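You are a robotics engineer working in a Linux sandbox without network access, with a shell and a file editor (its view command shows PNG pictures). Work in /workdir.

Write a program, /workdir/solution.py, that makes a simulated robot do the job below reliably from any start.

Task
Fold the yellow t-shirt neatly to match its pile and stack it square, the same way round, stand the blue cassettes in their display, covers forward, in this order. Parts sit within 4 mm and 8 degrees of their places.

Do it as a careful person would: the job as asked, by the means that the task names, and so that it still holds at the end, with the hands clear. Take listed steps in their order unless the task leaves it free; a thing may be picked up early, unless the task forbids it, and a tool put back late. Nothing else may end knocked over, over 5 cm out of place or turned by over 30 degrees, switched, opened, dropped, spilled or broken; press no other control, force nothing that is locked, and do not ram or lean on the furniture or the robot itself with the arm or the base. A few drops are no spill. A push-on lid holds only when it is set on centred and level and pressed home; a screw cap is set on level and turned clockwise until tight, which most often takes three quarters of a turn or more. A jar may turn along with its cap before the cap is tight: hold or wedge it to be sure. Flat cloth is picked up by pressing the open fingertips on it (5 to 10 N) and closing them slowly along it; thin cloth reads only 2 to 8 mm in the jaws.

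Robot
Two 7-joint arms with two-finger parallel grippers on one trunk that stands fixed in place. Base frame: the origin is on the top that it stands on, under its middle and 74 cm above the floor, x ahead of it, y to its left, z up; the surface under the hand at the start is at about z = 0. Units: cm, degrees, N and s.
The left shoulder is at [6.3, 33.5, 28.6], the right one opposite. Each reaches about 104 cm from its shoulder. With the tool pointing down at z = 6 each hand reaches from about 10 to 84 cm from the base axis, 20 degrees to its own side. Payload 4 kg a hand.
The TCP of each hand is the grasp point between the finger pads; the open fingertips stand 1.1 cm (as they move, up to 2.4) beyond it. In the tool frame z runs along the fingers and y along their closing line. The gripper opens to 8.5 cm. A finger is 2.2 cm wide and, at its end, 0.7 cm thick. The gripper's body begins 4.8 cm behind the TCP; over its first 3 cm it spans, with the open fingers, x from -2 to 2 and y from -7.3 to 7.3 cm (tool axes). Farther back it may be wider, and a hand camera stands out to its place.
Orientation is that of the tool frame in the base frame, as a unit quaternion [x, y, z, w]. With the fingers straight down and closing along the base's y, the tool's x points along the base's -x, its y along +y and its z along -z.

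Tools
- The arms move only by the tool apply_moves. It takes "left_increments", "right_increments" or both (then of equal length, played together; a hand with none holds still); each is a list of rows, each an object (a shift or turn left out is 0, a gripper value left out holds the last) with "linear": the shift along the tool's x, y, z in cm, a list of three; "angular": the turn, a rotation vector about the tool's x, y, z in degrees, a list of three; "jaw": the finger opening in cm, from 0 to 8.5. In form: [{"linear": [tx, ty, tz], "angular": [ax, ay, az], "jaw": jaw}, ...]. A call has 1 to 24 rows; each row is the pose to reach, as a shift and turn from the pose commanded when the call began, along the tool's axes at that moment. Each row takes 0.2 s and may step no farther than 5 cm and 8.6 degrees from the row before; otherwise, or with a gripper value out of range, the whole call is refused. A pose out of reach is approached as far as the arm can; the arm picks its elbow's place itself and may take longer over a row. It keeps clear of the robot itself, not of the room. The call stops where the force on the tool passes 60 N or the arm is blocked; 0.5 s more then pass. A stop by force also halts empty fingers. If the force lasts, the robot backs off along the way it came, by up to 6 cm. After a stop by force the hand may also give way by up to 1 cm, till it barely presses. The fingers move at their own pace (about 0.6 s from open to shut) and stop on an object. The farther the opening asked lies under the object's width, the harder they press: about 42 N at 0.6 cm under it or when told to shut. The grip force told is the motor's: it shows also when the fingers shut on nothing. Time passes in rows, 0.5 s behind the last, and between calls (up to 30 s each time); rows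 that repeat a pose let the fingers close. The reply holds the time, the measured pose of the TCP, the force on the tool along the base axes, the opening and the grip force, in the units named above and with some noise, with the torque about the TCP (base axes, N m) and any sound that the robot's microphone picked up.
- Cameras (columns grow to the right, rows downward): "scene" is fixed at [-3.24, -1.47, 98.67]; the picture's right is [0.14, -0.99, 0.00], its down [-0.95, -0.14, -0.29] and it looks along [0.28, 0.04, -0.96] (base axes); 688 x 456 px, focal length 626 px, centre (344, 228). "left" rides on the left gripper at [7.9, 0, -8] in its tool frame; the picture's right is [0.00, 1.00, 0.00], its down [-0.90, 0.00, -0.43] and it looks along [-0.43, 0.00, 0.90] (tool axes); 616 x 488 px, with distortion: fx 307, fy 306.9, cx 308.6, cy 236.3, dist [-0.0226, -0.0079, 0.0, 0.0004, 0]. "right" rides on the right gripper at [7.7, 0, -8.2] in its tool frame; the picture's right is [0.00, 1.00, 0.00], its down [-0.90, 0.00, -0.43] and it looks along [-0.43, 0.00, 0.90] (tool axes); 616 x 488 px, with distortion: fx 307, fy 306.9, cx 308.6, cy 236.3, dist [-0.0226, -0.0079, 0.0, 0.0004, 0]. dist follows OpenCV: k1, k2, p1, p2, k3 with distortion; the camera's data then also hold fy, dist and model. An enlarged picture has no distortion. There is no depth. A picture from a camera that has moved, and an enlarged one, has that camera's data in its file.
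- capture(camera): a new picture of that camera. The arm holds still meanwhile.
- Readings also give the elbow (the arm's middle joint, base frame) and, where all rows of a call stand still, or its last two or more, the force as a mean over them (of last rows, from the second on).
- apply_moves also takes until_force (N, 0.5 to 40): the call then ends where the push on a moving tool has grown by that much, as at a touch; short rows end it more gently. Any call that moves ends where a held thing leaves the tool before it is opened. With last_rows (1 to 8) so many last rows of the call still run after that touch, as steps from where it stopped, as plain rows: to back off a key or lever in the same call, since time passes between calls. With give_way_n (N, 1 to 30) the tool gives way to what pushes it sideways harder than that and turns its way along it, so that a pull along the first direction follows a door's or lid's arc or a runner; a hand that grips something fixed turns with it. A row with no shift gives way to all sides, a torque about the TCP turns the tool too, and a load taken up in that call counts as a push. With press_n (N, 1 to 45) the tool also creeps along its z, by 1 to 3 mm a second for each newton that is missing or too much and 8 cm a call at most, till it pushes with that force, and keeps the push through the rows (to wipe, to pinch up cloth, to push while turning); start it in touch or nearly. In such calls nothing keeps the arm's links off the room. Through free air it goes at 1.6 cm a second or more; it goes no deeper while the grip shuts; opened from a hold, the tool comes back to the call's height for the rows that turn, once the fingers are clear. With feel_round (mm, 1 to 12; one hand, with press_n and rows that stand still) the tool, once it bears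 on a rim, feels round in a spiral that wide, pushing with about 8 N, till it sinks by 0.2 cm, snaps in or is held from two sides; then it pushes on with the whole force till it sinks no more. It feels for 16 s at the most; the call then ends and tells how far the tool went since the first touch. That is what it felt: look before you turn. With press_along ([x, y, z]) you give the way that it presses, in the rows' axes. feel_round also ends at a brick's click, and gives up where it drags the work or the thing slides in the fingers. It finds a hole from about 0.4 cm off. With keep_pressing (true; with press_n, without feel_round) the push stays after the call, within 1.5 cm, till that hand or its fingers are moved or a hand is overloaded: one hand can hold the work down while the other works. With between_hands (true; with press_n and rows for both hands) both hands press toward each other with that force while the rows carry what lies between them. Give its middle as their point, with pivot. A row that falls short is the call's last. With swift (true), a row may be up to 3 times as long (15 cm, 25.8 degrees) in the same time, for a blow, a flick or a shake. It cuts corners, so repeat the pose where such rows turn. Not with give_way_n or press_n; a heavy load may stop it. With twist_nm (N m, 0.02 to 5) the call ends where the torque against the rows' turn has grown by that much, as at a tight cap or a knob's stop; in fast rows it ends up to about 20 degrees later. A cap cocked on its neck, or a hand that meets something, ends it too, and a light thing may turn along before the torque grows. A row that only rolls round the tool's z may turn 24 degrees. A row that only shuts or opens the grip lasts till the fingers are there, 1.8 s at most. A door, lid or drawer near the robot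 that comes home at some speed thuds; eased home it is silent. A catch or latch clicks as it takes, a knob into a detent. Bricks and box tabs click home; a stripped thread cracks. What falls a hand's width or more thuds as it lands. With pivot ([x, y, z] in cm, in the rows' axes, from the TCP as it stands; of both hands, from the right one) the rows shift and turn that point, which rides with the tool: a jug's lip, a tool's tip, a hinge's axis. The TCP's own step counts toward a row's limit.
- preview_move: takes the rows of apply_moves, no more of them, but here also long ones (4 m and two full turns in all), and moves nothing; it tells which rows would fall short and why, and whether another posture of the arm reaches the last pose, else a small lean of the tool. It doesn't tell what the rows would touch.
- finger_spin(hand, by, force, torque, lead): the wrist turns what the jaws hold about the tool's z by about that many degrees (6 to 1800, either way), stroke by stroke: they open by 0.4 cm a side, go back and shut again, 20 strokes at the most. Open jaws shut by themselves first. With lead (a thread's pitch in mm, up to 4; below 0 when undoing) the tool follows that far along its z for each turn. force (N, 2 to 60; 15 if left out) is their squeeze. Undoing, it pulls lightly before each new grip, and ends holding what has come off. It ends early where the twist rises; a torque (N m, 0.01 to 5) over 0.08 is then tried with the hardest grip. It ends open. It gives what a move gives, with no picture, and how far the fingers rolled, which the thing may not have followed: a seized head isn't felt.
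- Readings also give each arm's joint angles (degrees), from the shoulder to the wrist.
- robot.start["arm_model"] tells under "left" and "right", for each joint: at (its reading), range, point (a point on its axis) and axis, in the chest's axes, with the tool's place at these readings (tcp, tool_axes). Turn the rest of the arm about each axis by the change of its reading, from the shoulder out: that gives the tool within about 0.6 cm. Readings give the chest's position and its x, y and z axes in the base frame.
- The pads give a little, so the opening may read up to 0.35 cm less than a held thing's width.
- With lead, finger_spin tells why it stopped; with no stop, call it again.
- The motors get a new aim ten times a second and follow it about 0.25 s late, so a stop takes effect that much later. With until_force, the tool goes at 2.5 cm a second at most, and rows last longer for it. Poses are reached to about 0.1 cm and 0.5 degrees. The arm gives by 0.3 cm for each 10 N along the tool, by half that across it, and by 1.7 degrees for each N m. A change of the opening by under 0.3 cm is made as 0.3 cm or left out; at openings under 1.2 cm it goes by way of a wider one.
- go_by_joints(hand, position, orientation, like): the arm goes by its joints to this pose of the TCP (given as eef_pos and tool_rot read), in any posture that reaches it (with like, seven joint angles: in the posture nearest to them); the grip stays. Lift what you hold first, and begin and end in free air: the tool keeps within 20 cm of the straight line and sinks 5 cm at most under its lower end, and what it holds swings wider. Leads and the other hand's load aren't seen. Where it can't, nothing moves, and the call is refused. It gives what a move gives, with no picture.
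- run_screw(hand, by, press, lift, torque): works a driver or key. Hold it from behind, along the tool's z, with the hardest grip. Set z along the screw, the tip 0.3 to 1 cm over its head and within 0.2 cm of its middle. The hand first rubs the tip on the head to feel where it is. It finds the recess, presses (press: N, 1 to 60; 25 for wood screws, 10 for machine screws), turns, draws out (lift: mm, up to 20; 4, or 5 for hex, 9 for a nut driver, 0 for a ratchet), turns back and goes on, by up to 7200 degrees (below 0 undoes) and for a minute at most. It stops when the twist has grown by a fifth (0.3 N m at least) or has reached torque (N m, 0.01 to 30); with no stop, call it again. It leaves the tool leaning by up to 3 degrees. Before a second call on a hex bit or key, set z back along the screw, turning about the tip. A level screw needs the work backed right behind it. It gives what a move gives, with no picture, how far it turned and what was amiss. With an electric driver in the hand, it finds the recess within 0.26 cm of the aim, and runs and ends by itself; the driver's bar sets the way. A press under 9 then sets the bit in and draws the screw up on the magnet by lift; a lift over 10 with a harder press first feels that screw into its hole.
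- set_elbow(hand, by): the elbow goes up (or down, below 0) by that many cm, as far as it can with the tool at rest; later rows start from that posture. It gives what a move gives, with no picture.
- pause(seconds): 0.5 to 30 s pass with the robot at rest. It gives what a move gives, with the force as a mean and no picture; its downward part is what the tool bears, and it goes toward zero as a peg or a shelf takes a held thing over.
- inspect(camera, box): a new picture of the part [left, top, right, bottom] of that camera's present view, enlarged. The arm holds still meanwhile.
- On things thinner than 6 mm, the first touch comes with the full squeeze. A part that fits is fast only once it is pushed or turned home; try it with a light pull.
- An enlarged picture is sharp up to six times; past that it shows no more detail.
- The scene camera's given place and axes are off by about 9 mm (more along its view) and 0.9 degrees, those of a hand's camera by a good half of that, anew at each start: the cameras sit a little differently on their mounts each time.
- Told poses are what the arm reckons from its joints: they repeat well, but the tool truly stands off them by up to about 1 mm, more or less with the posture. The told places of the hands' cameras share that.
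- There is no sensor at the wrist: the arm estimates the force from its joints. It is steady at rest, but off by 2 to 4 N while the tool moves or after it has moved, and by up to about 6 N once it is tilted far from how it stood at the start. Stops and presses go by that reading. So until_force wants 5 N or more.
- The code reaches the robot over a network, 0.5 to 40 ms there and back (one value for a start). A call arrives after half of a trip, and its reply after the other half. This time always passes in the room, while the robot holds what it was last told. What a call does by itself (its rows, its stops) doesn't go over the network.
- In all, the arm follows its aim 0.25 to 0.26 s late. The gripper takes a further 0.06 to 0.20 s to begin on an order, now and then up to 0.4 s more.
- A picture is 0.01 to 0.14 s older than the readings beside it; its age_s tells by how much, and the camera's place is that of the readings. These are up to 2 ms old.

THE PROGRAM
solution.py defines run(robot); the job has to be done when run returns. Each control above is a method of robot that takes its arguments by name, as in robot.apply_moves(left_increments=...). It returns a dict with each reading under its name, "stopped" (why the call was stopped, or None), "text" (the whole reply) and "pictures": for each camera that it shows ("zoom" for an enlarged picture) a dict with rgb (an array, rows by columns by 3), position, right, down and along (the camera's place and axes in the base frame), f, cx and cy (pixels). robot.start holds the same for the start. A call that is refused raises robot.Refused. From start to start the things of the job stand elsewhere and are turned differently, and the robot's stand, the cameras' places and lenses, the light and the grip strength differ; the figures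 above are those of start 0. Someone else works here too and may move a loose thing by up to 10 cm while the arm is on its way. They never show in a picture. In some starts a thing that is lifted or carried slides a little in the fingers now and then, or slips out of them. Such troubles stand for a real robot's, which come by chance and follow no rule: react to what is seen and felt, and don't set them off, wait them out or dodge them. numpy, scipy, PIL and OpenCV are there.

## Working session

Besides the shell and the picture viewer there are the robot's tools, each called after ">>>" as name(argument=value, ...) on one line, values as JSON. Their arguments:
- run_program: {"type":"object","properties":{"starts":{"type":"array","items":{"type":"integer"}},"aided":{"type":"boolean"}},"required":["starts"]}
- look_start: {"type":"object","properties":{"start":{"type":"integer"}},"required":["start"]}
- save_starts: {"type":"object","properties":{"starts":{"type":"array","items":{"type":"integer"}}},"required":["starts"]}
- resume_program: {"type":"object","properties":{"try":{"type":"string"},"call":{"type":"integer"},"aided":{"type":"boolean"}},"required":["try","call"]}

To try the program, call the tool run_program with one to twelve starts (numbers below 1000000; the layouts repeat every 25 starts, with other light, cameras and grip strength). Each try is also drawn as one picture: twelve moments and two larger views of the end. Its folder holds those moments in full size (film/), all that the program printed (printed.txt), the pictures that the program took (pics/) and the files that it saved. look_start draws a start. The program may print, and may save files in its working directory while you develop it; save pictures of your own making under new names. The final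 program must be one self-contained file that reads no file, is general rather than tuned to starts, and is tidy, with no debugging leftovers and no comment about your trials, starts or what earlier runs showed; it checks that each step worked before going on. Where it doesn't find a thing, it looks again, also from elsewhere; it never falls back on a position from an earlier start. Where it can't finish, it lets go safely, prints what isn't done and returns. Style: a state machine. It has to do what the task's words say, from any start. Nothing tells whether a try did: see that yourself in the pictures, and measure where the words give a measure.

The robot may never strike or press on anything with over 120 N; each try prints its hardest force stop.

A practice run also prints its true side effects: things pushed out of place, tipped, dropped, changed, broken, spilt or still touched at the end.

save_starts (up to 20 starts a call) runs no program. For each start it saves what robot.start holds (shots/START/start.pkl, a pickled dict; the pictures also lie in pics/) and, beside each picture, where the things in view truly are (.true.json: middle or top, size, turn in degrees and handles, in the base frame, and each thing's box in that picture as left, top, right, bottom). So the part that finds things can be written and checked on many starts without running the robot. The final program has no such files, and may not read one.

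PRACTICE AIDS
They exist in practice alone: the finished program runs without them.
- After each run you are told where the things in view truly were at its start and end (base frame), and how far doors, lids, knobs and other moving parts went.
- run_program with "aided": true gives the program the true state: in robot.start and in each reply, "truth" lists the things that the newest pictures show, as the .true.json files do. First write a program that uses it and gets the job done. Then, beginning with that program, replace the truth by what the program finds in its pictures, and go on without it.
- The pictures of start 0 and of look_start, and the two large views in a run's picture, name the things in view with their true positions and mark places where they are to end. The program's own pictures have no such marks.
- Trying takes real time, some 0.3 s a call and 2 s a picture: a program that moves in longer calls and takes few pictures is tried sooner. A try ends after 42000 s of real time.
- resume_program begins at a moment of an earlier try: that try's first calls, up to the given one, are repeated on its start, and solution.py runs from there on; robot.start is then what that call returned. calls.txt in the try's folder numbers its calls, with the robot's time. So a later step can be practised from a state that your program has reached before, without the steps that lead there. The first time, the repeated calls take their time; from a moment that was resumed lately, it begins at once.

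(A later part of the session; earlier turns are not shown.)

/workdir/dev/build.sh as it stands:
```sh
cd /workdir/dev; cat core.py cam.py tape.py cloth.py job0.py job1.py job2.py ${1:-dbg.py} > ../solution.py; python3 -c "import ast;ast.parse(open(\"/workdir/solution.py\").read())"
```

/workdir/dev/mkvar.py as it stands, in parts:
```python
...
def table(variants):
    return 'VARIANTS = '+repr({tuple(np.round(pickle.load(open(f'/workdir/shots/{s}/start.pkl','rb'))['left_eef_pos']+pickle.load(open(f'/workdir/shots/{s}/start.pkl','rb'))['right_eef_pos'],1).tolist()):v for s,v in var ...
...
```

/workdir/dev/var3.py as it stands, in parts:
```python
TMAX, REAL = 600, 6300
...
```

```bash
cd /workdir/dev; cat cloth.py; cat mkvar.py; cat t35.py
```

```text
# ---------------------------------------------------------------- the t-shirt and its pile
# A shirt's frame lies in the middle of its hem, or of its folded end, with x toward the collar.

CELL = 0.2                      # of a map of the cloth
BODY_WIDTH, BODY_LENGTH = 31.2, 44.5
PILE_TOP = 5.1
LAYERS = {1: 0.07, 2: 0.3, 4: 0.58}    # the least that the jaws read with so many layers pinched

Cloth = namedtuple("Cloth", "points outline printed whole")
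Corner = namedtuple("Corner", "place outward angle index")
Panel = namedtuple("Panel", "frame width length flaw")


def see_cloth(pictures, middle, half):
    """The largest piece of yellow cloth within `half` of `middle`, mapped at that height; or None."""
    warm = red = seen = 0
    for picture in pictures:
        layers = [picture.view(image, frame(middle), half, CELL) for image in (picture.warm, picture.red, picture.clear)]
        warm, red, seen = (np.where(seen, old, new) for old, new in zip((warm, red, seen), layers))
    places = np.array(middle[:2]) + CELL * (np.moveaxis(np.indices(seen.shape), 0, -1) - np.array(seen.shape) // 2)
    yellow = ((warm + 0.5 * red > 0.42) & (warm > 0.25) & (red > -0.05) & (seen > 0)).astype(np.uint8)
    yellow = cv2.morphologyEx(cv2.morphologyEx(yellow, cv2.MORPH_CLOSE, np.ones((3, 3))), cv2.MORPH_OPEN, np.ones((3, 3)))
    outline = max(cv2.findContours(yellow, cv2.RETR_EXTERNAL, cv2.CHAIN_APPROX_NONE)[0], key=cv2.contourArea, default=None)
    if outline is None or cv2.contourArea(outline) * CELL ** 2 < 25:
        return None
    mask = cv2.drawContours(np.zeros_like(yellow), [outline], 0, 1, -1)
    inner = cv2.erode(mask, np.ones((7, 7))) > 0
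    printed = inner & (red - warm > np.median((red - warm)[mask > 0]) + 0.13) & (red > np.median(red[mask > 0]) + 0.05)
    whole = not (cv2.dilate(mask, np.ones((7, 7))) > seen).any()
    return Cloth(places[mask > 0], places[outline[:, 0, 1], outline[:, 0, 0]], places[printed], whole)


def corners(cloth, reach=2.2):
    """The jutting corners of the outline, each with the heading in which it points."""
    count, line = int(reach / CELL), cloth.outline
    before, after = (np.roll(line, shift, axis=0) - line for shift in (count, -count))
    turning = np.sign(cv2.contourArea(line.astype(np.float32), True))
    angle = np.degrees(np.arctan2(turning * (after[:, 0] * before[:, 1] - after[:, 1] * before[:, 0]),
                                  (before * after).sum(axis=1))) % 360 + 1e-6 * np.arange(len(line))
    sharpest = np.min([np.roll(angle, shift) for shift in range(-count, count + 1)], axis=0)
    return [Corner(line[k], heading(-before[k] / norm(before[k]) - after[k] / norm(after[k])), angle[k], k)
            for k in np.flatnonzero((angle <= sharpest) & (angle < 145))]


def spread_from(corner, place):
    """How well a corner serves to pull the cloth away from that place: the farther and sharper, the better."""
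    return norm(corner.place - place) - 0.03 * corner.angle


def some_corners(cloth):
    """The corners of the cloth or, where it has too few, points all round it."""
    found = corners(cloth)
    return found if len(found) > 1 else [Corner(place, heading(place - cloth.points.mean(axis=0)), 180, 0)
                                         for place in cloth.outline[::10]]


def far_pair(cloth):
    """The two corners that lie farthest apart."""
    return max(itertools.combinations(some_corners(cloth), 2), key=lambda c: spread_from(c[0], c[1].place) - 0.03 * c[1].angle)


def lowest_corner(cloth, ends):
    """The corner that hung lowest while the cloth was held at `ends`, where it has just been let go."""
    ends = ends or [cloth.points.mean(axis=0)]
    chord = np.linspace(ends[0], ends[-1], 20)
    return max(some_corners(cloth), key=lambda corner: min(spread_from(corner, place) for place in chord))


def area(points):
    return len(points) * CELL ** 2


def within(thing, points, begin, end, half):
    """Those of the points that lie in a box along the x of a frame."""
    along, across = local(thing, points).T
    return points[(begin < along) & (along < end) & (abs(across) < half)]


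def find_hem(cloth, ends):
    """The panel of the edge that is most like the hem, or None: straight between two square corners, as long as the
    body is wide, with plain cloth behind it, and opposite the `ends` at which the shirt has just been let go."""
    best, line = (6.2, None), cloth.outline
    for first, second in itertools.permutations(corners(cloth, 3), 2):
        width = norm(second.place - first.place)
        between = np.roll(line, -first.index, axis=0)[:(second.index - first.index) % len(line) + 1]
        hem = frame([*(first.place + second.place) / 2, 0], heading(second.place - first.place) + 90)
        hem = hem if np.median(local(hem, cloth.points)[:, 0]) > 0 else hem @ TURNED
        bow = local(hem, between)[:, 0]
        cost = abs(width - BODY_WIDTH + 0.9) + 2 * bow.max() - 1.2 * bow.min()
        cost += (abs(first.angle - 90) + abs(second.angle - 90)) / 40 + 20 * (1 - area(within(hem, cloth.points, 2, 14, 13)) / 312)
        cost += 3 * (area(within(hem, cloth.printed, 0, 9, 16)) > 5)
        if len(ends) == 2:
            cost += max(0, abs(heading(local(hem, np.mean(ends, axis=0)))) - 15) / 6
        if cost < best[0]:
            best = cost, Panel(hem, width, 0, 0)
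    note('hem', round(best[0], 1))
    return best[1]


def sides(cloth, axes, stations):
    """How far the cloth reaches to the right and to the left at these places along the x of a frame."""
    along, across = local(axes, cloth.points).T
    return np.array([[pick(across[abs(along - station) < CELL]) for station in np.clip(stations, along.min(), along.max())]
                     for pick in (np.min, np.max)])


def fit_panel(cloth, yaw, reach):
    """The part of the cloth that has two straight sides for `reach` from the end at which it begins along yaw.
    Its flaw is the most that these sides stray from two parallel lines."""
    for _ in range(3):
        axes = frame([0, 0, 0], yaw)
        along, across = local(axes, cloth.points).T
        edges = sides(cloth, axes, np.percentile(along, 0.5) + np.arange(3, reach))
        half = edges.shape[1] // 2
        yaw += math.degrees(math.atan(np.mean(np.median(edges[:, half:2 * half] - edges[:, :half], axis=1)) / half))
    right, left = np.median(edges, axis=1)
    middle = (left + right) / 2
    end = np.median([along[abs(across - middle - k * (left - right) / 12) < CELL].min(initial=99) for k in range(-5, 6)])
    return Panel(axes @ frame([end, middle, 0]), left - right + CELL, along.max() - end + CELL,
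                 abs(edges - [[right], [left]]).max())


def face_up(cloth, hem):
    """Whether the side with the print is on top at the hem: the broad lettering then lies before the round logo."""
    along, across = local(hem, cloth.printed).T
    if area(along) < 6:
        return False
    aside = abs(across - np.median(across))
    broad = (aside > 4.6) & (aside < 8.5)
    note('face', area(along), area(along[broad]), np.median(along[broad]) if broad.any() else 0, np.median(along[aside < 3]))
    return area(along[broad]) > 1.5 and np.median(along[broad]) < np.percentile(along[aside < 3], 55)


def find_packet(cloth):
    """The panel of a folded shirt. Its print lies nearer to the folded end than to the collar."""
    middle, _, angle = cv2.minAreaRect(cloth.outline.astype(np.float32))
    if area(cloth.printed) < 15:
        return None
    return fit_panel(cloth, nearest_turn(angle, heading(middle - cloth.printed.mean(axis=0)), 90), 17)


def hover(opening):
    """The height from which a pinch with that opening begins: the fingertips draw back as they open."""
    return 2.1 - 0.135 * opening


def corner_grip(hand, corner):
    """The pose that pinches a corner; the right hand turns its jaws across it."""
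    cam = -22 if hand == "left" else nearest_turn(corner.outward, -20 if corner.place[1] > 0 else 90, 180)
    return pose(corner.place - 1.7 * unit(corner.outward), 0, cam)


def fold_line(hem_end, shoulder_end):
    """The frame midway between the ends of a fold, with x toward the shoulder, and half their distance."""
    return frame([*(hem_end + shoulder_end) / 2, 0], heading(shoulder_end - hem_end)), norm(shoulder_end - hem_end) / 2


def both(middle, line, half, z, cams=(-180, -180), lean=(0, 0), inward=(0, 0)):
    """The poses of two hands on a line that runs from the right one to the left one; `cams` count from that line."""
    return {hand: pose(np.add(middle, side * half * unit(line)), z, line + cam, np.subtract(lean, side * tilt * unit(line)))
            for hand, side, cam, tilt in zip(HANDS, (1, -1), cams, inward)}


def face_to_face(middle, line, half, z, lean=(0, 0)):
    """Two such hands with their cameras toward each other. Close together, their wrists lean apart."""
    return both(middle, line, half, z, (-180, 0), lean, 5 * np.maximum(0, np.array([14.5, 15.8]) - half))


def paths(*stops):
    return {hand: [stop[hand] for stop in stops] for hand in stops[0]}
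# mkvar.py: writes the variant table keyed by the start's left hand position
import pickle,numpy as np
def table(variants):
    return 'VARIANTS = '+repr({tuple(np.round(pickle.load(open(f'/workdir/shots/{s}/start.pkl','rb'))['left_eef_pos']+pickle.load(open(f'/workdir/shots/{s}/start.pkl','rb'))['right_eef_pos'],1).tolist()):v for s,v in variants.items()})+'''
V = {}
_init = Job.__init__
def init(self, robot):
    V.update(VARIANTS[min(VARIANTS, key=lambda k: norm(np.subtract(k, list(robot.start['left_eef_pos']) + list(robot.start['right_eef_pos']))))]); note('V', V); _init(self, robot)
Job.__init__ = init
'''
from lib2 import *
ims=[]
for a in sys.argv[1:]:
    d='../runs/'+a.replace(':','_start'); st=sorted(glob.glob(d+'/*survey_stack.pkl'))
    if not st: continue
    p,tr,h=load(st[-1]); P=[t for t in tr if 'folded' in t['name'] and t['centre'][2]>3]; c=[t for t in tr if 'kids' in t['name']][0]
    F=frame([*P[0]['centre'][:2],6.5],P[0]['yaw']-90); b=np.ascontiguousarray(p.view(p.rgb,F,(14,12),0.08)[:,:,::-1])
    px=lambda x,y:(int(round(150+y/0.08)),int(round(175+x/0.08)))
    cv2.rectangle(b,px(-11.45,-9.45),px(11.45,9.45),(255,0,0)); cv2.putText(b,f"{a} top {c['top_z']} z {c['centre'][2]}",(3,12),0,0.45,(255,255,255)); ims.append(b)
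    print(a,c['top_z'],c['centre'][2],c.get('lies_open'))
print([ (t['name'],t['centre'][2],t.get('size')) for t in tr if 'folded' in t['name']])
grid(ims,4)
```

```bash
cd /workdir/dev; cat > mk3.py <<'E'
from mkvar import table
C=[dict(half=5.2,lean=28,left=4,shift=0.3),dict(half=4.5,lean=32,left=6,shift=0.4),dict(half=4.0,lean=32,left=9,shift=0.4)]
def F(t1,t2): return dict(ends=(2.6,39),hem=0.7,taut=t2,taut1=t1)
v={72:C[1]|F(0,0.4)|dict(whole=1),100:C[0]|F(0,0.4),104:C[0]|F(0.4,0.4),105:C[0]|F(0.4,0.25),
   108:C[1]|F(0,0.4),109:C[1]|F(0.4,0.4),111:C[1]|F(0.4,0.25),112:C[1]|F(0,0.25),
   114:C[2]|F(0,0.4),116:C[2]|F(0.4,0.4),119:C[2]|F(0.4,0.4),120:C[2]|F(0,0.25)}
open('var3.py','w').write('TMAX, REAL = 400, 8400\n'+table(v)+open('var3_body.py').read())
E
python3 mk3.py; sh build.sh "dbg.py var3.py"; head -c 600 var3.py; echo; grep -c . ../solution.py
```

```text
TMAX, REAL = 400, 8400
VARIANTS = {(45.6, 6.6, 37.4, 47.0, -42.0, 28.7): {'half': 4.5, 'lean': 32, 'left': 6, 'shift': 0.4, 'ends': (2.6, 39), 'hem': 0.7, 'taut': 0.4, 'taut1': 0, 'whole': 1}, (45.4, 7.2, 37.4, 45.5, -29.7, 32.2): {'half': 5.2, 'lean': 28, 'left': 4, 'shift': 0.3, 'ends': (2.6, 39), 'hem': 0.7, 'taut': 0.4, 'taut1': 0}, (46.0, 1.7, 37.5, 48.7, -46.0, 33.3): {'half': 5.2, 'lean': 28, 'left': 4, 'shift': 0.3, 'ends': (2.6, 39), 'hem': 0.7, 'taut': 0.4, 'taut1': 0.4}, (45.6, 6.0, 36.8, 50.0, -35.4, 27.3): {'half': 5.2, 'lean': 28, 'left': 4, 'shift': 0.3, 'ends': (2.6, 39), 'hem'
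1360
```

>>> run_program(starts=[72,100,104,105,108,109,111,112,114,116,119,120], aided=true)

```text
start 72: the program ran to its end; ended at 345 s after 161 calls; force stops 0; side effects: none; picture: runs/030_start72/film.png
truly, at the start (base frame, cm): yellow kids t-shirt middle [29.3, 20.9, 3.2], its own corners (two of the hem, then the upper outer ends) [[21.4, 20.5, 0.1], [28.6, 21.4, 0.1], [34.2, 11.1, 0.1], [23.8, 28.6, 0.1]], the middle of its top edge [37.7, 18.7, 0.5], 20% lying open; stepped cassette stand middle [22.8, -19.5, 4.4], turned 88.0 degrees; blue album cassette middle [39.5, -26.7, 4.4], turned 177.0 degrees; blue album cassette middle [39.7, -22.3, 4.4], turned 179.0 degrees; blue album cassette middle [39.8, -17.9, 4.4], turned 178.0 degrees; blue album cassette middle [39.9, -13.5, 4.4], turned 177.0 degrees; white tape board middle [30.0, -19.8, 0.5], turned 88.0 degrees; pink polishing cloth middle [13.8, -53.6, 1.8], its own corners [[14.8, -64.8, 0.1], [13.1, -55.4, 0.1], [4.8, -47.8, 0.1], [23.6, -52.1, 0.1]], 32% lying open
truly, at the end (base frame, cm): yellow kids t-shirt middle [24.5, 55.8, 6.5], its own corners (two of the hem, then the upper outer ends) [[13.4, 51.0, 6.1], [12.7, 61.0, 5.4], [20.0, 50.4, 6.0], [20.1, 57.3, 7.2]], the middle of its top edge [14.1, 54.8, 6.5], 26% lying open; stepped cassette stand middle [22.6, -19.3, 4.4], turned 88.0 degrees; blue album cassette middle [16.4, -19.1, 9.8], turned 88.0 degrees; blue album cassette middle [20.6, -19.3, 8.2], turned 88.0 degrees; blue album cassette middle [24.6, -19.5, 6.6], turned 88.0 degrees; blue album cassette middle [28.9, -19.7, 5.0], turned 87.0 degrees; pink polishing cloth middle [13.8, -53.6, 1.8], its own corners [[14.8, -64.8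, 0.1], [13.1, -55.4, 0.1], [4.8, -47.8, 0.1], [23.6, -52.1, 0.1]], 32% lying open; white tape board middle [30.0, -19.8, 0.5], turned 88.0 degrees
Done.

start 100: the program ran to its end; ended at 226 s after 85 calls; force stops 0; side effects: none; picture: runs/030_start100/film.png
truly, at the start (base frame, cm): yellow kids t-shirt middle [29.3, 20.9, 3.2], its own corners (two of the hem, then the upper outer ends) [[21.4, 20.5, 0.1], [28.6, 21.4, 0.1], [34.2, 11.1, 0.1], [23.8, 28.6, 0.1]], the middle of its top edge [37.7, 18.7, 0.5], 20% lying open; stepped cassette stand middle [24.7, -18.5, 4.4], turned 89.0 degrees; blue album cassette middle [41.7, -25.3, 4.4], turned 178.0 degrees; blue album cassette middle [41.7, -20.9, 4.4], turned -180.0 degrees; blue album cassette middle [41.8, -16.5, 4.4], turned 179.0 degrees; blue album cassette middle [41.8, -12.1, 4.4], turned 178.0 degrees; white tape board middle [31.9, -18.6, 0.5], turned 89.0 degrees
truly, at the end (base frame, cm): yellow kids t-shirt middle [30.3, 54.3, 6.3], its own corners (two of the hem, then the upper outer ends) [[18.4, 51.8, 6.0], [20.6, 59.3, 5.9], [25.3, 52.9, 5.8], [24.0, 57.2, 7.1]], the middle of its top edge [19.6, 55.2, 5.7], 27% lying open; stepped cassette stand middle [24.7, -18.5, 4.4], turned 89.0 degrees; blue album cassette middle [41.7, -25.3, 4.4], turned 178.0 degrees; blue album cassette middle [41.7, -20.9, 4.4], turned -180.0 degrees; blue album cassette middle [41.8, -16.5, 4.4], turned 179.0 degrees; blue album cassette middle [41.8, -12.1, 4.4], turned 178.0 degrees; folded yellow t-shirt middle [29.6, 54.8, 4.0], turned 84.0 degrees; folded yellow t-shirt middle [28.6, 55.1, 1.9], turned 81.0 degrees; black shirt board middle [29.0, 54.4, 0.5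], turned 83.0 degrees; white tape board middle [31.9, -18.6, 0.5], turned 89.0 degrees; pink polishing cloth middle [13.8, -53.6, 1.8], its own corners [[14.8, -64.8, 0.1], [13.1, -55.4, 0.1], [4.8, -47.8, 0.1], [23.6, -52.1, 0.1]], 32% lying open
killed in oblique

start 104: the program ran to its end; ended at 226 s after 84 calls; force stops 0; side effects: none; picture: runs/030_start104/film.png
truly, at the start (base frame, cm): yellow kids t-shirt middle [29.3, 20.9, 3.2], its own corners (two of the hem, then the upper outer ends) [[21.4, 20.5, 0.1], [28.6, 21.4, 0.1], [34.2, 11.1, 0.1], [23.8, 28.6, 0.1]], the middle of its top edge [37.7, 18.7, 0.5], 20% lying open; stepped cassette stand middle [24.0, -21.0, 4.4], turned 94.0 degrees; blue album cassette middle [41.4, -26.5, 4.4], turned -177.0 degrees; blue album cassette middle [41.1, -22.1, 4.4], turned -175.0 degrees; blue album cassette middle [40.8, -17.8, 4.4], turned -176.0 degrees; blue album cassette middle [40.6, -13.4, 4.4], turned -177.0 degrees
truly, at the end (base frame, cm): yellow kids t-shirt middle [27.4, 56.3, 6.2], its own corners (two of the hem, then the upper outer ends) [[17.3, 53.0, 6.2], [15.8, 59.1, 6.0], [23.4, 51.7, 6.0], [21.7, 58.2, 7.2]], the middle of its top edge [16.4, 56.0, 6.4], 27% lying open; stepped cassette stand middle [24.0, -21.0, 4.4], turned 94.0 degrees; blue album cassette middle [41.4, -26.5, 4.4], turned -177.0 degrees; blue album cassette middle [41.1, -22.1, 4.4], turned -175.0 degrees; blue album cassette middle [40.8, -17.8, 4.4], turned -176.0 degrees; blue album cassette middle [40.6, -13.4, 4.4], turned -177.0 degrees; folded yellow t-shirt middle [26.3, 56.2, 4.0], turned 95.0 degrees; folded yellow t-shirt middle [25.1, 55.5, 1.9], turned 92.0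 degrees; black shirt board middle [25.8, 55.7, 0.5], turned 93.0 degrees; white tape board middle [31.2, -20.6, 0.5], turned 94.0 degrees; pink polishing cloth middle [13.8, -53.6, 1.8], its own corners [[14.8, -64.8, 0.1], [13.1, -55.4, 0.1], [4.9, -47.8, 0.1], [23.6, -52.1, 0.1]], 32% lying open
killed in oblique

start 105: the program ran to its end; ended at 226 s after 86 calls; force stops 0; side effects: none; picture: runs/030_start105/film.png
truly, at the start (base frame, cm): yellow kids t-shirt middle [29.3, 20.9, 3.2], its own corners (two of the hem, then the upper outer ends) [[21.4, 20.5, 0.1], [28.6, 21.4, 0.1], [34.2, 11.1, 0.1], [23.8, 28.6, 0.1]], the middle of its top edge [37.7, 18.7, 0.5], 20% lying open; stepped cassette stand middle [22.4, -20.0, 4.4], turned 89.0 degrees; blue album cassette middle [39.3, -26.8, 4.4], turned 178.0 degrees; blue album cassette middle [39.4, -22.4, 4.4], turned -180.0 degrees; blue album cassette middle [39.5, -18.0, 4.4], turned 179.0 degrees; blue album cassette middle [39.5, -13.6, 4.4], turned 178.0 degrees; white tape board middle [29.6, -20.1, 0.5], turned 89.0 degrees
truly, at the end (base frame, cm): yellow kids t-shirt middle [33.3, 56.2, 6.4], its own corners (two of the hem, then the upper outer ends) [[23.5, 48.3, 5.4], [21.9, 54.1, 6.2], [32.4, 52.3, 6.1], [29.0, 58.0, 6.9]], the middle of its top edge [23.6, 52.1, 6.7], 27% lying open; stepped cassette stand middle [22.4, -20.0, 4.4], turned 89.0 degrees; blue album cassette middle [39.3, -26.8, 4.4], turned 178.0 degrees; blue album cassette middle [39.4, -22.4, 4.4], turned -180.0 degrees; blue album cassette middle [39.5, -18.0, 4.4], turned 179.0 degrees; blue album cassette middle [39.5, -13.6, 4.4], turned 178.0 degrees; folded yellow t-shirt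 middle [31.6, 56.0, 4.0], turned 114.0 degrees; folded yellow t-shirt middle [30.9, 55.3, 1.9], turned 111.0 degrees; black shirt board middle [31.3, 55.4, 0.5], turned 112.0 degrees; white tape board middle [29.6, -20.1, 0.5], turned 89.0 degrees; pink polishing cloth middle [13.8, -53.6, 1.8], its own corners [[14.8, -64.8, 0.1], [13.1, -55.4, 0.1], [4.8, -47.8, 0.1], [23.6, -52.1, 0.1]], 32% lying open
killed in oblique

start 108: the program ran to its end; ended at 232 s after 87 calls; force stops 0; side effects: none; picture: runs/030_start108/film.png
truly, at the start (base frame, cm): yellow kids t-shirt middle [29.3, 20.9, 3.2], its own corners (two of the hem, then the upper outer ends) [[21.4, 20.5, 0.1], [28.6, 21.4, 0.1], [34.2, 11.1, 0.1], [23.8, 28.6, 0.1]], the middle of its top edge [37.7, 18.7, 0.5], 20% lying open; stepped cassette stand middle [20.3, -18.9, 4.4], turned 87.0 degrees; blue album cassette middle [36.9, -26.4, 4.4], turned 176.0 degrees; blue album cassette middle [37.1, -22.0, 4.4], turned 178.0 degrees; blue album cassette middle [37.4, -17.6, 4.4], turned 177.0 degrees; blue album cassette middle [37.6, -13.2, 4.4], turned 176.0 degrees; white tape board middle [27.5, -19.3, 0.5], turned 87.0 degrees
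truly, at the end (base frame, cm): yellow kids t-shirt middle [33.2, 57.6, 6.4], its own corners (two of the hem, then the upper outer ends) [[20.7, 55.0, 6.1], [21.5, 62.8, 6.6], [31.0, 60.4, 7.9], [29.6, 57.3, 6.2]], the middle of its top edge [23.2, 56.6, 6.5], 27% lying open; stepped cassette stand middle [20.3, -18.9, 4.4], turned 87.0 degrees; blue album cassette middle [36.9, -26.4, 4.4], turned 176.0 degrees; blue album cassette middle [37.1, -22.0, 4.4], turned 178.0 degrees; blue album cassette middle [37.4, -17.6, 4.4], turned 177.0 degrees; blue album cassette middle [37.6, -13.2, 4.4], turned 176.0 degrees; folded yellow t-shirt middle [31.1, 57.8, 4.0], turned 89.0 degrees; folded yellow t-shirt middle [30.1, 57.6, 1.9], turned 86.0 degrees; black shirt board middle [30.6, 57.4, 0.5], turned 88.0 degrees; white tape board middle [27.5, -19.3, 0.5], turned 87.0 degrees; pink polishing cloth middle [13.8, -53.6, 1.8], its own corners [[14.8, -64.8, 0.1], [13.1, -55.4, 0.1], [4.8, -47.8, 0.1], [23.6, -52.1, 0.1]], 32% lying open
killed in oblique

start 109: the program ran to its end; ended at 232 s after 88 calls; force stops 0; side effects: none; picture: runs/030_start109/film.png
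truly, at the start (base frame, cm): yellow kids t-shirt middle [29.3, 20.9, 3.2], its own corners (two of the hem, then the upper outer ends) [[21.4, 20.5, 0.1], [28.6, 21.4, 0.1], [34.2, 11.1, 0.1], [23.8, 28.6, 0.1]], the middle of its top edge [37.7, 18.7, 0.5], 20% lying open; stepped cassette stand middle [22.0, -20.1, 4.4], turned 89.0 degrees; blue album cassette middle [38.9, -27.0, 4.4], turned 178.0 degrees; blue album cassette middle [39.0, -22.6, 4.4], turned -180.0 degrees; blue album cassette middle [39.1, -18.2, 4.4], turned 179.0 degrees; blue album cassette middle [39.1, -13.8, 4.4], turned 178.0 degrees; white tape board middle [29.2, -20.2, 0.5], turned 89.0 degrees
truly, at the end (base frame, cm): yellow kids t-shirt middle [25.4, 57.8, 6.4], its own corners (two of the hem, then the upper outer ends) [[14.6, 52.2, 6.2], [15.6, 58.7, 6.2], [23.3, 53.5, 6.1], [19.5, 60.8, 6.8]], the middle of its top edge [14.6, 55.9, 6.1], 26% lying open; stepped cassette stand middle [22.0, -20.1, 4.4], turned 89.0 degrees; blue album cassette middle [38.9, -27.0, 4.4], turned 178.0 degrees; blue album cassette middle [39.0, -22.6, 4.4], turned -180.0 degrees; blue album cassette middle [39.1, -18.2, 4.4], turned 179.0 degrees; blue album cassette middle [39.1, -13.8, 4.4], turned 178.0 degrees; folded yellow t-shirt middle [24.3, 57.8, 4.0], turned 99.0 degrees; folded yellow t-shirt middle [23.2, 56.7, 1.9], turned 96.0 degrees; black shirt board middle [23.9, 57.3, 0.5], turned 97.0 degrees; white tape board middle [29.2, -20.2, 0.5], turned 89.0 degrees; pink polishing cloth middle [13.8, -53.6, 1.8], its own corners [[14.8, -64.8, 0.1], [13.1, -55.4, 0.1], [4.8, -47.8, 0.1], [23.6, -52.1, 0.1]], 32% lying open
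killed in oblique

start 111: the program ran to its end; ended at 231 s after 88 calls; force stops 0; side effects: none; picture: runs/030_start111/film.png
truly, at the start (base frame, cm): yellow kids t-shirt middle [29.3, 20.9, 3.2], its own corners (two of the hem, then the upper outer ends) [[21.4, 20.5, 0.1], [28.6, 21.4, 0.1], [34.2, 11.1, 0.1], [23.8, 28.6, 0.1]], the middle of its top edge [37.7, 18.7, 0.5], 20% lying open; stepped cassette stand middle [24.7, -20.7, 4.4], turned 96.0 degrees; blue album cassette middle [42.3, -25.4, 4.4], turned -175.0 degrees; blue album cassette middle [41.9, -21.0, 4.4], turned -173.0 degrees; blue album cassette middle [41.4, -16.7, 4.4], turned -174.0 degrees; blue album cassette middle [40.9, -12.3, 4.4], turned -175.0 degrees; white tape board middle [31.9, -19.9, 0.5], turned 96.0 degrees
truly, at the end (base frame, cm): yellow kids t-shirt middle [21.7, 58.0, 6.3], its own corners (two of the hem, then the upper outer ends) [[10.8, 51.0, 5.5], [11.0, 60.8, 5.8], [19.2, 52.3, 6.4], [17.3, 60.3, 6.4]], the middle of its top edge [10.3, 56.9, 6.2], 27% lying open; stepped cassette stand middle [24.7, -20.7, 4.4], turned 96.0 degrees; blue album cassette middle [42.3, -25.4, 4.4], turned -175.0 degrees; blue album cassette middle [41.9, -21.0, 4.4], turned -173.0 degrees; blue album cassette middle [41.4, -16.7, 4.4], turned -174.0 degrees; blue album cassette middle [40.9, -12.3, 4.4], turned -175.0 degrees; folded yellow t-shirt middle [20.7, 58.0, 4.0], turned 94.0 degrees; folded yellow t-shirt middle [19.5, 57.4, 1.9], turned 91.0 degrees; black shirt board middle [20.3, 57.5, 0.5], turned 93.0 degrees; white tape board middle [31.9, -19.9, 0.5], turned 96.0 degrees; box leaflet middle [-19.5, 48.0, 23.5], turned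 90.0 degrees; pink polishing cloth middle [13.8, -53.6, 1.8], its own corners [[14.8, -64.8, 0.1], [13.1, -55.4, 0.1], [4.8, -47.8, 0.1], [23.6, -52.1, 0.1]], 32% lying open
killed in oblique

start 112: the program ran to its end; ended at 252 s after 97 calls; force stops 0; side effects: none; picture: runs/030_start112/film.png
truly, at the start (base frame, cm): yellow kids t-shirt middle [29.3, 20.9, 3.2], its own corners (two of the hem, then the upper outer ends) [[21.4, 20.5, 0.1], [28.6, 21.4, 0.1], [34.2, 11.1, 0.1], [23.8, 28.6, 0.1]], the middle of its top edge [37.7, 18.7, 0.5], 20% lying open; stepped cassette stand middle [24.5, -21.6, 4.4], turned 97.0 degrees; blue album cassette middle [42.2, -26.1, 4.4], turned -174.0 degrees; blue album cassette middle [41.6, -21.7, 4.4], turned -172.0 degrees; blue album cassette middle [41.1, -17.4, 4.4], turned -173.0 degrees; blue album cassette middle [40.6, -13.0, 4.4], turned -174.0 degrees; white tape board middle [31.6, -20.7, 0.5], turned 97.0 degrees
truly, at the end (base frame, cm): yellow kids t-shirt middle [31.2, 57.1, 6.4], its own corners (two of the hem, then the upper outer ends) [[20.8, 50.6, 6.6], [18.6, 59.3, 6.1], [31.4, 49.8, 6.0], [25.9, 59.8, 7.3]], the middle of its top edge [21.7, 52.8, 6.9], 27% lying open; stepped cassette stand middle [24.5, -21.6, 4.4], turned 97.0 degrees; blue album cassette middle [42.2, -26.1, 4.4], turned -174.0 degrees; blue album cassette middle [41.6, -21.7, 4.4], turned -172.0 degrees; blue album cassette middle [41.1, -17.4, 4.4], turned -173.0 degrees; blue album cassette middle [40.6, -13.0, 4.4], turned -174.0 degrees; folded yellow t-shirt middle [29.2, 56.8, 4.0], turned 110.0 degrees; folded yellow t-shirt middle [28.4, 55.9, 1.9], turned 108.0 degrees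; black shirt board middle [28.9, 56.2, 0.5], turned 109.0 degrees; white tape board middle [31.6, -20.7, 0.5], turned 97.0 degrees; pink polishing cloth middle [13.8, -53.6, 1.8], its own corners [[14.8, -64.8, 0.1], [13.1, -55.4, 0.1], [4.8, -47.8, 0.1], [23.6, -52.1, 0.1]], 32% lying open
killed in oblique

start 114: the program ran to its end; ended at 247 s after 90 calls; force stops 0; side effects: none; picture: runs/030_start114/film.png
truly, at the start (base frame, cm): yellow kids t-shirt middle [29.3, 20.9, 3.2], its own corners (two of the hem, then the upper outer ends) [[21.4, 20.5, 0.1], [28.6, 21.4, 0.1], [34.2, 11.1, 0.1], [23.8, 28.6, 0.1]], the middle of its top edge [37.7, 18.7, 0.5], 20% lying open; stepped cassette stand middle [24.6, -19.1, 4.4], turned 88.0 degrees; blue album cassette middle [41.4, -26.2, 4.4], turned 177.0 degrees; blue album cassette middle [41.5, -21.8, 4.4], turned 179.0 degrees; blue album cassette middle [41.6, -17.4, 4.4], turned 178.0 degrees; blue album cassette middle [41.8, -13.0, 4.4], turned 177.0 degrees; white tape board middle [31.8, -19.3, 0.5], turned 88.0 degrees
truly, at the end (base frame, cm): yellow kids t-shirt middle [35.1, 58.1, 6.4], its own corners (two of the hem, then the upper outer ends) [[24.7, 57.5, 6.4], [23.8, 59.0, 6.3], [31.7, 54.8, 7.0], [31.4, 62.3, 6.6]], the middle of its top edge [24.7, 58.1, 7.1], 25% lying open; stepped cassette stand middle [24.6, -19.1, 4.4], turned 88.0 degrees; blue album cassette middle [41.4, -26.2, 4.4], turned 177.0 degrees; blue album cassette middle [41.5, -21.8, 4.4], turned 179.0 degrees; blue album cassette middle [41.6, -17.4, 4.4], turned 178.0 degrees; blue album cassette middle [41.8, -13.0, 4.4], turned 177.0 degrees; folded yellow t-shirt middle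 [33.3, 58.1, 4.0], turned 87.0 degrees; folded yellow t-shirt middle [32.3, 58.1, 1.9], turned 85.0 degrees; black shirt board middle [32.8, 57.7, 0.5], turned 86.0 degrees; white tape board middle [31.8, -19.3, 0.5], turned 88.0 degrees; pink polishing cloth middle [13.8, -53.6, 1.8], its own corners [[14.8, -64.8, 0.1], [13.1, -55.4, 0.1], [4.8, -47.8, 0.1], [23.6, -52.1, 0.1]], 32% lying open
killed in oblique

start 116: the program ran to its end; ended at 238 s after 91 calls; force stops 0; side effects: none; picture: runs/030_start116/film.png
truly, at the start (base frame, cm): yellow kids t-shirt middle [29.3, 20.9, 3.2], its own corners (two of the hem, then the upper outer ends) [[21.4, 20.5, 0.1], [28.6, 21.4, 0.1], [34.2, 11.1, 0.1], [23.8, 28.6, 0.1]], the middle of its top edge [37.7, 18.7, 0.5], 20% lying open; stepped cassette stand middle [22.4, -23.2, 4.4], turned 99.0 degrees; blue album cassette middle [40.2, -27.1, 4.4], turned -172.0 degrees; blue album cassette middle [39.5, -22.8, 4.4], turned -170.0 degrees; blue album cassette middle [38.8, -18.4, 4.4], turned -171.0 degrees; blue album cassette middle [38.2, -14.1, 4.4], turned -172.0 degrees; white tape board middle [29.5, -22.1, 0.5], turned 99.0 degrees
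truly, at the end (base frame, cm): yellow kids t-shirt middle [35.0, 56.4, 6.6], its own corners (two of the hem, then the upper outer ends) [[22.5, 54.2, 6.1], [25.7, 60.0, 5.8], [30.0, 53.6, 6.0], [29.9, 58.2, 8.7]], the middle of its top edge [24.8, 58.3, 5.8], 26% lying open; stepped cassette stand middle [22.4, -23.2, 4.4], turned 99.0 degrees; blue album cassette middle [40.2, -27.1, 4.4], turned -172.0 degrees; blue album cassette middle [39.5, -22.8, 4.4], turned -170.0 degrees; blue album cassette middle [38.8, -18.4, 4.4], turned -171.0 degrees; blue album cassette middle [38.2, -14.1, 4.4], turned -172.0 degrees; folded yellow t-shirt middle [33.1, 56.5, 4.0], turned 81.0 degrees; folded yellow t-shirt middle [32.1, 56.9, 1.9], turned 79.0 degrees; black shirt board middle [32.5, 56.2, 0.5], turned 80.0 degrees; white tape board middle [29.5, -22.1, 0.5], turned 99.0 degrees; pink polishing cloth middle [13.8, -53.6, 1.8], its own corners [[14.8, -64.8, 0.1], [13.1, -55.4, 0.1], [4.9, -47.8, 0.1], [23.6, -52.1, 0.1]], 32% lying open
killed in oblique

start 119: the program ran to its end; ended at 270 s after 97 calls; force stops 0; side effects: none; picture: runs/030_start119/film.png
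truly, at the start (base frame, cm): yellow kids t-shirt middle [29.3, 20.9, 3.2], its own corners (two of the hem, then the upper outer ends) [[21.4, 20.5, 0.1], [28.6, 21.4, 0.1], [34.2, 11.1, 0.1], [23.8, 28.6, 0.1]], the middle of its top edge [37.7, 18.7, 0.5], 20% lying open; stepped cassette stand middle [24.6, -18.9, 4.4], turned 92.0 degrees; blue album cassette middle [41.9, -24.8, 4.4], turned -179.0 degrees; blue album cassette middle [41.7, -20.4, 4.4], turned -177.0 degrees; blue album cassette middle [41.5, -16.0, 4.4], turned -178.0 degrees; blue album cassette middle [41.4, -11.6, 4.4], turned -179.0 degrees; white tape board middle [31.8, -18.6, 0.5], turned 92.0 degrees
truly, at the end (base frame, cm): yellow kids t-shirt middle [24.7, 58.9, 6.5], its own corners (two of the hem, then the upper outer ends) [[12.9, 53.5, 5.9], [13.1, 58.8, 6.0], [23.1, 57.7, 7.4], [23.3, 64.0, 6.6]], the middle of its top edge [14.3, 57.7, 6.8], 24% lying open; stepped cassette stand middle [24.6, -18.9, 4.4], turned 92.0 degrees; blue album cassette middle [41.9, -24.8, 4.4], turned -179.0 degrees; blue album cassette middle [41.7, -20.4, 4.4], turned -177.0 degrees; blue album cassette middle [41.5, -16.0, 4.4], turned -178.0 degrees; blue album cassette middle [41.4, -11.6, 4.4], turned -179.0 degrees; folded yellow t-shirt middle [23.2, 58.3, 4.0], turned 102.0 degrees; folded yellow t-shirt middle [22.2, 57.0, 1.9], turned 99.0 degrees; black shirt board middle [22.8, 57.7, 0.5], turned 101.0 degrees; white tape board middle [31.8, -18.6, 0.5], turned 92.0 degrees; box leaflet middle [-19.5, 48.0, 23.5], turned 90.0 degrees; pink polishing cloth middle [13.8, -53.6, 1.8], its own corners [[14.8, -64.8, 0.1], [13.1, -55.4, 0.1], [4.8, -47.8, 0.1], [23.6, -52.1,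 0.1]], 32% lying open
killed in oblique

start 120: the program ran to its end; ended at 232 s after 92 calls; force stops 0; side effects: none; picture: runs/030_start120/film.png
truly, at the start (base frame, cm): yellow kids t-shirt middle [29.3, 20.9, 3.2], its own corners (two of the hem, then the upper outer ends) [[21.4, 20.5, 0.1], [28.6, 21.4, 0.1], [34.2, 11.1, 0.1], [23.8, 28.6, 0.1]], the middle of its top edge [37.7, 18.7, 0.5], 20% lying open; stepped cassette stand middle [22.6, -18.9, 4.4], turned 84.0 degrees; blue album cassette middle [38.9, -27.1, 4.4], turned 173.0 degrees; blue album cassette middle [39.3, -22.7, 4.4], turned 175.0 degrees; blue album cassette middle [39.7, -18.3, 4.4], turned 174.0 degrees; blue album cassette middle [40.1, -14.0, 4.4], turned 173.0 degrees; white tape board middle [29.8, -19.6, 0.5], turned 84.0 degrees
truly, at the end (base frame, cm): yellow kids t-shirt middle [35.6, 51.2, 6.5], its own corners (two of the hem, then the upper outer ends) [[22.7, 47.4, 6.2], [24.3, 55.7, 6.0], [31.6, 45.1, 6.3], [33.1, 56.4, 7.3]], the middle of its top edge [25.5, 53.4, 6.8], 25% lying open; stepped cassette stand middle [22.6, -18.9, 4.4], turned 84.0 degrees; blue album cassette middle [38.9, -27.1, 4.4], turned 173.0 degrees; blue album cassette middle [39.3, -22.7, 4.4], turned 175.0 degrees; blue album cassette middle [39.7, -18.3, 4.4], turned 174.0 degrees; blue album cassette middle [40.1, -14.0, 4.4], turned 173.0 degrees; folded yellow t-shirt middle [33.6, 51.4, 4.0], turned 81.0 degrees; folded yellow t-shirt middle [32.6, 51.8, 1.9], turned 79.0 degrees; black shirt board middle [33.0, 51.1, 0.5], turned 80.0 degrees; white tape board middle [29.8, -19.6, 0.5], turned 84.0 degrees; pink polishing cloth middle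 [13.8, -53.6, 1.8], its own corners [[14.8, -64.8, 0.1], [13.1, -55.4, 0.1], [4.8, -47.8, 0.1], [23.6, -52.1, 0.1]], 32% lying open
killed in oblique
```

```bash
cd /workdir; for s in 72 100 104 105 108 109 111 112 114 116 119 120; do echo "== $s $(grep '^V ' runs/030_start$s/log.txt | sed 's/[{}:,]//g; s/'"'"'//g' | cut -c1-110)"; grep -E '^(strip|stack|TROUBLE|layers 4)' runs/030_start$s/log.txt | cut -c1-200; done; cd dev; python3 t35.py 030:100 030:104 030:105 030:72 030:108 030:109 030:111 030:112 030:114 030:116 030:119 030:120
```

```text
== 72 V half 4.5 lean 32 left 6 shift 0.4 ends (2.6 39) hem 0.7 taut 0.4 taut1 0 whole 1
strip [ 32.72  36.4  -88.93] [24.35 44.    0.54  1.07  6.89] [23.99 -4.34] [[-12.6, -12.0, -12.1, -12.7, -13.2], [12.2, 11.9, 11.5, 18.9, 14.4]]
strip [ 30.09  36.6  -89.68] [16.65 44.43  0.73  0.22  0.4 ] [24.62 -0.44] [[-8.3, -8.4, -8.2, -7.9, -7.5], [8.5, 8.2, 8.2, 8.7, 8.5]]
layers 4 7 [0.85, 0.68]
stack [-11.45  10.98  -9.68   9.54] [0.24 0.5 ] -8.888099584517208 -0.7856916970645879
== 100 V half 5.2 lean 28 left 4 shift 0.3 ends (2.6 39) hem 0.7 taut 0.4 taut1 0
strip [ 32.39  36.91 -87.88] [24.23 43.71  0.3   1.77  7.06] [24.09 -4.22] [[-12.3, -12.0, -12.0, -13.2, -13.4], [12.3, 12.0, 11.6, 18.8, 13.4]]
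strip [ 30.47  37.23 -89.68] [17.11 44.26  0.57  0.14  0.36] [24.82  0.  ] [[-8.5, -8.5, -8.4, -8.2, -7.9], [8.7, 8.5, 8.0, 8.4, 8.7]]
layers 4 7 [0.63, 0.71]
stack [-11.71  10.75  -9.48  10.95] [-8.96 -0.01]
== 104 V half 5.2 lean 28 left 4 shift 0.3 ends (2.6 39) hem 0.7 taut 0.4 taut1 0.4
strip [ 32.32  36.83 -90.72] [23.37 44.56  0.35  0.93  8.42] [24.3  -3.82] [[-11.9, -11.6, -11.4, -11.9, -12.2], [12.1, 11.6, 11.2, 20.1, 14.0]]
strip [ 30.24  36.6  -89.2 ] [17.19 44.47  0.63  0.17  0.57] [24.69 -0.29] [[-8.3, -8.6, -8.5, -8.3, -8.2], [9.1, 8.6, 8.3, 8.3, 8.2]]
layers 4 7 [0.68, 0.61]
stack [-11.81  10.66 -10.24  10.4 ] [-7.7  -0.13]
== 105 V half 5.2 lean 28 left 4 shift 0.3 ends (2.6 39) hem 0.7 taut 0.25 taut1 0.4
strip [ 32.53  36.64 -92.13] [23.83 44.37  0.41  0.41  8.59] [24.32 -2.6 ] [[-12.2, -11.9, -11.3, -11.2, -11.1], [12.2, 11.7, 11.7, 20.5, 13.9]]
strip [ 30.43  36.44 -91.43] [16.88 44.78  0.86  0.11  0.53] [24.2   0.39] [[-8.6, -8.3, -8.3, -8.0, -7.5], [8.6, 8.3, 8.1, 8.4, 8.7]]
layers 4 7 [0.72, 0.84]
stack [-12.17  10.67  -9.33   9.89] [-6.67 -0.13]
== 108 V half 4.5 lean 32 left 6 shift 0.4 ends (2.6 39) hem 0.7 taut 0.4 taut1 0
strip [ 32.64  36.2  -88.57] [24.39 43.81  0.5   1.83  7.14] [23.85 -3.03] [[-12.5, -11.9, -12.4, -13.2, -14.0], [12.5, 11.9, 11.6, 19.2, 13.6]]
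strip [ 30.06  36.61 -89.84] [16.82 44.43  0.34  0.14  0.24] [24.8   1.06] [[-8.3, -8.3, -8.3, -8.3, -8.2], [8.3, 8.3, 8.3, 8.7, 8.6]]
layers 4 7 [0.81, 0.85]
stack [-12.38  10.67  -9.78  10.56] [-7.54  0.73]
== 109 V half 4.5 lean 32 left 6 shift 0.4 ends (2.6 39) hem 0.7 taut 0.4 taut1 0.4
strip [ 32.37  37.   -88.57] [24.53 43.98  0.4   0.92  7.37] [23.85 -3.65] [[-12.4, -12.1, -12.1, -12.8, -12.9], [12.4, 12.1, 11.7, 19.2, 12.7]]
strip [ 30.42  37.45 -89.05] [16.47 44.78  0.41  0.31  0.29] [24.74 -0.05] [[-8.5, -8.2, -8.0, -8.0, -7.9], [8.3, 8.2, 8.0, 8.0, 8.3]]
layers 4 7 [0.76, 0.8]
stack [-11.6   10.95  -9.02  10.47] [-7.99 -0.71]
== 111 V half 4.5 lean 32 left 6 shift 0.4 ends (2.6 39) hem 0.7 taut 0.25 taut1 0.4
strip [ 32.8  36.8 -90. ] [24.2 44.2  0.6  0.3  8.7] [23.8 -3.6] [[-12.4, -12.0, -12.0, -12.0, -12.2], [12.2, 12.0, 11.8, 20.8, 13.2]]
strip [ 31.89  36.91 -91.11] [16.47 44.38  0.92  0.1   0.87] [24.4 -0.1] [[-7.8, -8.1, -8.3, -7.9, -7.4], [8.6, 8.1, 7.9, 8.3, 9.1]]
layers 4 7 [0.73, 0.77]
stack [-12.03  11.08  -9.18  10.18] [-7.28 -0.74]
== 112 V half 4.5 lean 32 left 6 shift 0.4 ends (2.6 39) hem 0.7 taut 0.25 taut1 0
strip [ 33.8   36.05 -93.91] [24.34 44.17  0.55  0.57  8.32] [23.93 -3.61] [[-12.4, -12.0, -11.3, -11.4, -11.4], [12.2, 12.1, 11.9, 20.4, 13.8]]
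strip [ 30.93  36.13 -91.75] [16.92 44.52  0.79  0.42  0.86] [24.33  0.03] [[-8.8, -8.4, -8.5, -7.8, -7.6], [9.0, 8.4, 8.2, 8.3, 8.8]]
layers 4 7 [0.85, 0.85]
stack [-12.31  10.63  -9.93  10.13] [-6.94 -0.56]
== 114 V half 4.0 lean 32 left 9 shift 0.4 ends (2.6 39) hem 0.7 taut 0.4 taut1 0
strip [ 33.38  36.26 -90.36] [24.43 44.07  0.65  0.76  7.81] [24.3  -3.78] [[-12.8, -12.1, -11.8, -12.2, -12.7], [12.4, 12.1, 12.0, 20.0, 12.9]]
strip [ 31.79  36.51 -91.43] [16.68 44.65  0.52  0.1   0.5 ] [24.83  0.  ] [[-8.1, -8.3, -8.2, -8.0, -7.8], [8.3, 8.3, 8.2, 8.2, 8.8]]
layers 4 7 [0.65, 0.72]
stack [-12.56  10.61  -9.41   9.44] [-8.   -0.23]
== 116 V half 4.0 lean 32 left 9 shift 0.4 ends (2.6 39) hem 0.7 taut 0.4 taut1 0.4
strip [ 33.29  36.45 -91.42] [24.64 44.29  0.6   0.09  8.04] [24.06 -3.68] [[-12.2, -12.2, -11.7, -11.7, -11.5], [12.6, 12.2, 12.1, 19.9, 14.3]]
strip [ 30.66  36.49 -88.89] [16.99 44.62  0.79  0.19  0.42] [24.64 -0.3 ] [[-8.3, -8.5, -8.7, -8.1, -7.6], [8.9, 8.5, 8.1, 8.3, 8.6]]
layers 4 7 [0.72, 0.63]
stack [-12.52  10.59  -9.58   9.64] [-7.01 -1.03]
== 119 V half 4.0 lean 32 left 9 shift 0.4 ends (2.6 39) hem 0.7 taut 0.4 taut1 0.4
strip [ 30.51  37.3  -87.12] [23.79 44.46  0.69  0.92  8.36] [24.63 -3.93] [[-12.5, -11.7, -11.6, -11.9, -12.2], [12.2, 11.7, 11.6, 19.9, 14.2]]
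strip [ 29.19  36.92 -88.25] [16.8  44.79  0.54  0.21  0.15] [24.58  0.08] [[-8.3, -8.6, -8.3, -8.2, -7.8], [8.3, 8.4, 8.1, 8.2, 8.5]]
layers 4 7 [0.48, 0.72]
layers 4 7.8 [0.8, 0.72]
stack [-12.08  11.22  -9.57   8.94] [-7.28 -0.27]
== 120 V half 4.0 lean 32 left 9 shift 0.4 ends (2.6 39) hem 0.7 taut 0.25 taut1 0
strip [ 32.63  37.65 -88.93] [23.74 43.85  0.37  1.33  7.68] [24.27 -4.29] [[-12.1, -11.7, -12.0, -12.2, -12.5], [12.1, 11.8, 11.6, 19.0, 13.7]]
strip [ 30.73  37.85 -89.36] [17.17 44.59  0.54  0.44  0.28] [24.85 -0.62] [[-9.0, -8.7, -8.4, -8.1, -8.0], [8.6, 8.5, 8.2, 8.3, 8.6]]
layers 4 7 [0.73, 0.63]
stack [-12.43  10.61  -9.34   9.24] [-7.53 -1.04]
030:100 9.0 6.3 0.27
030:104 8.6 6.2 0.27
030:105 8.8 6.4 0.27
030:72 9.5 6.5 0.26
030:108 9.2 6.4 0.27
030:109 8.7 6.4 0.26
030:111 8.9 6.3 0.27
030:112 8.9 6.4 0.27
030:114 9.1 6.4 0.25
030:116 9.8 6.6 0.26
030:119 8.9 6.5 0.24
030:120 8.8 6.5 0.25
[('folded yellow t-shirt', 4.0, [18.9, 22.9, 2.1]), ('folded yellow t-shirt', 1.9, [18.9, 22.9, 2.1])]
```

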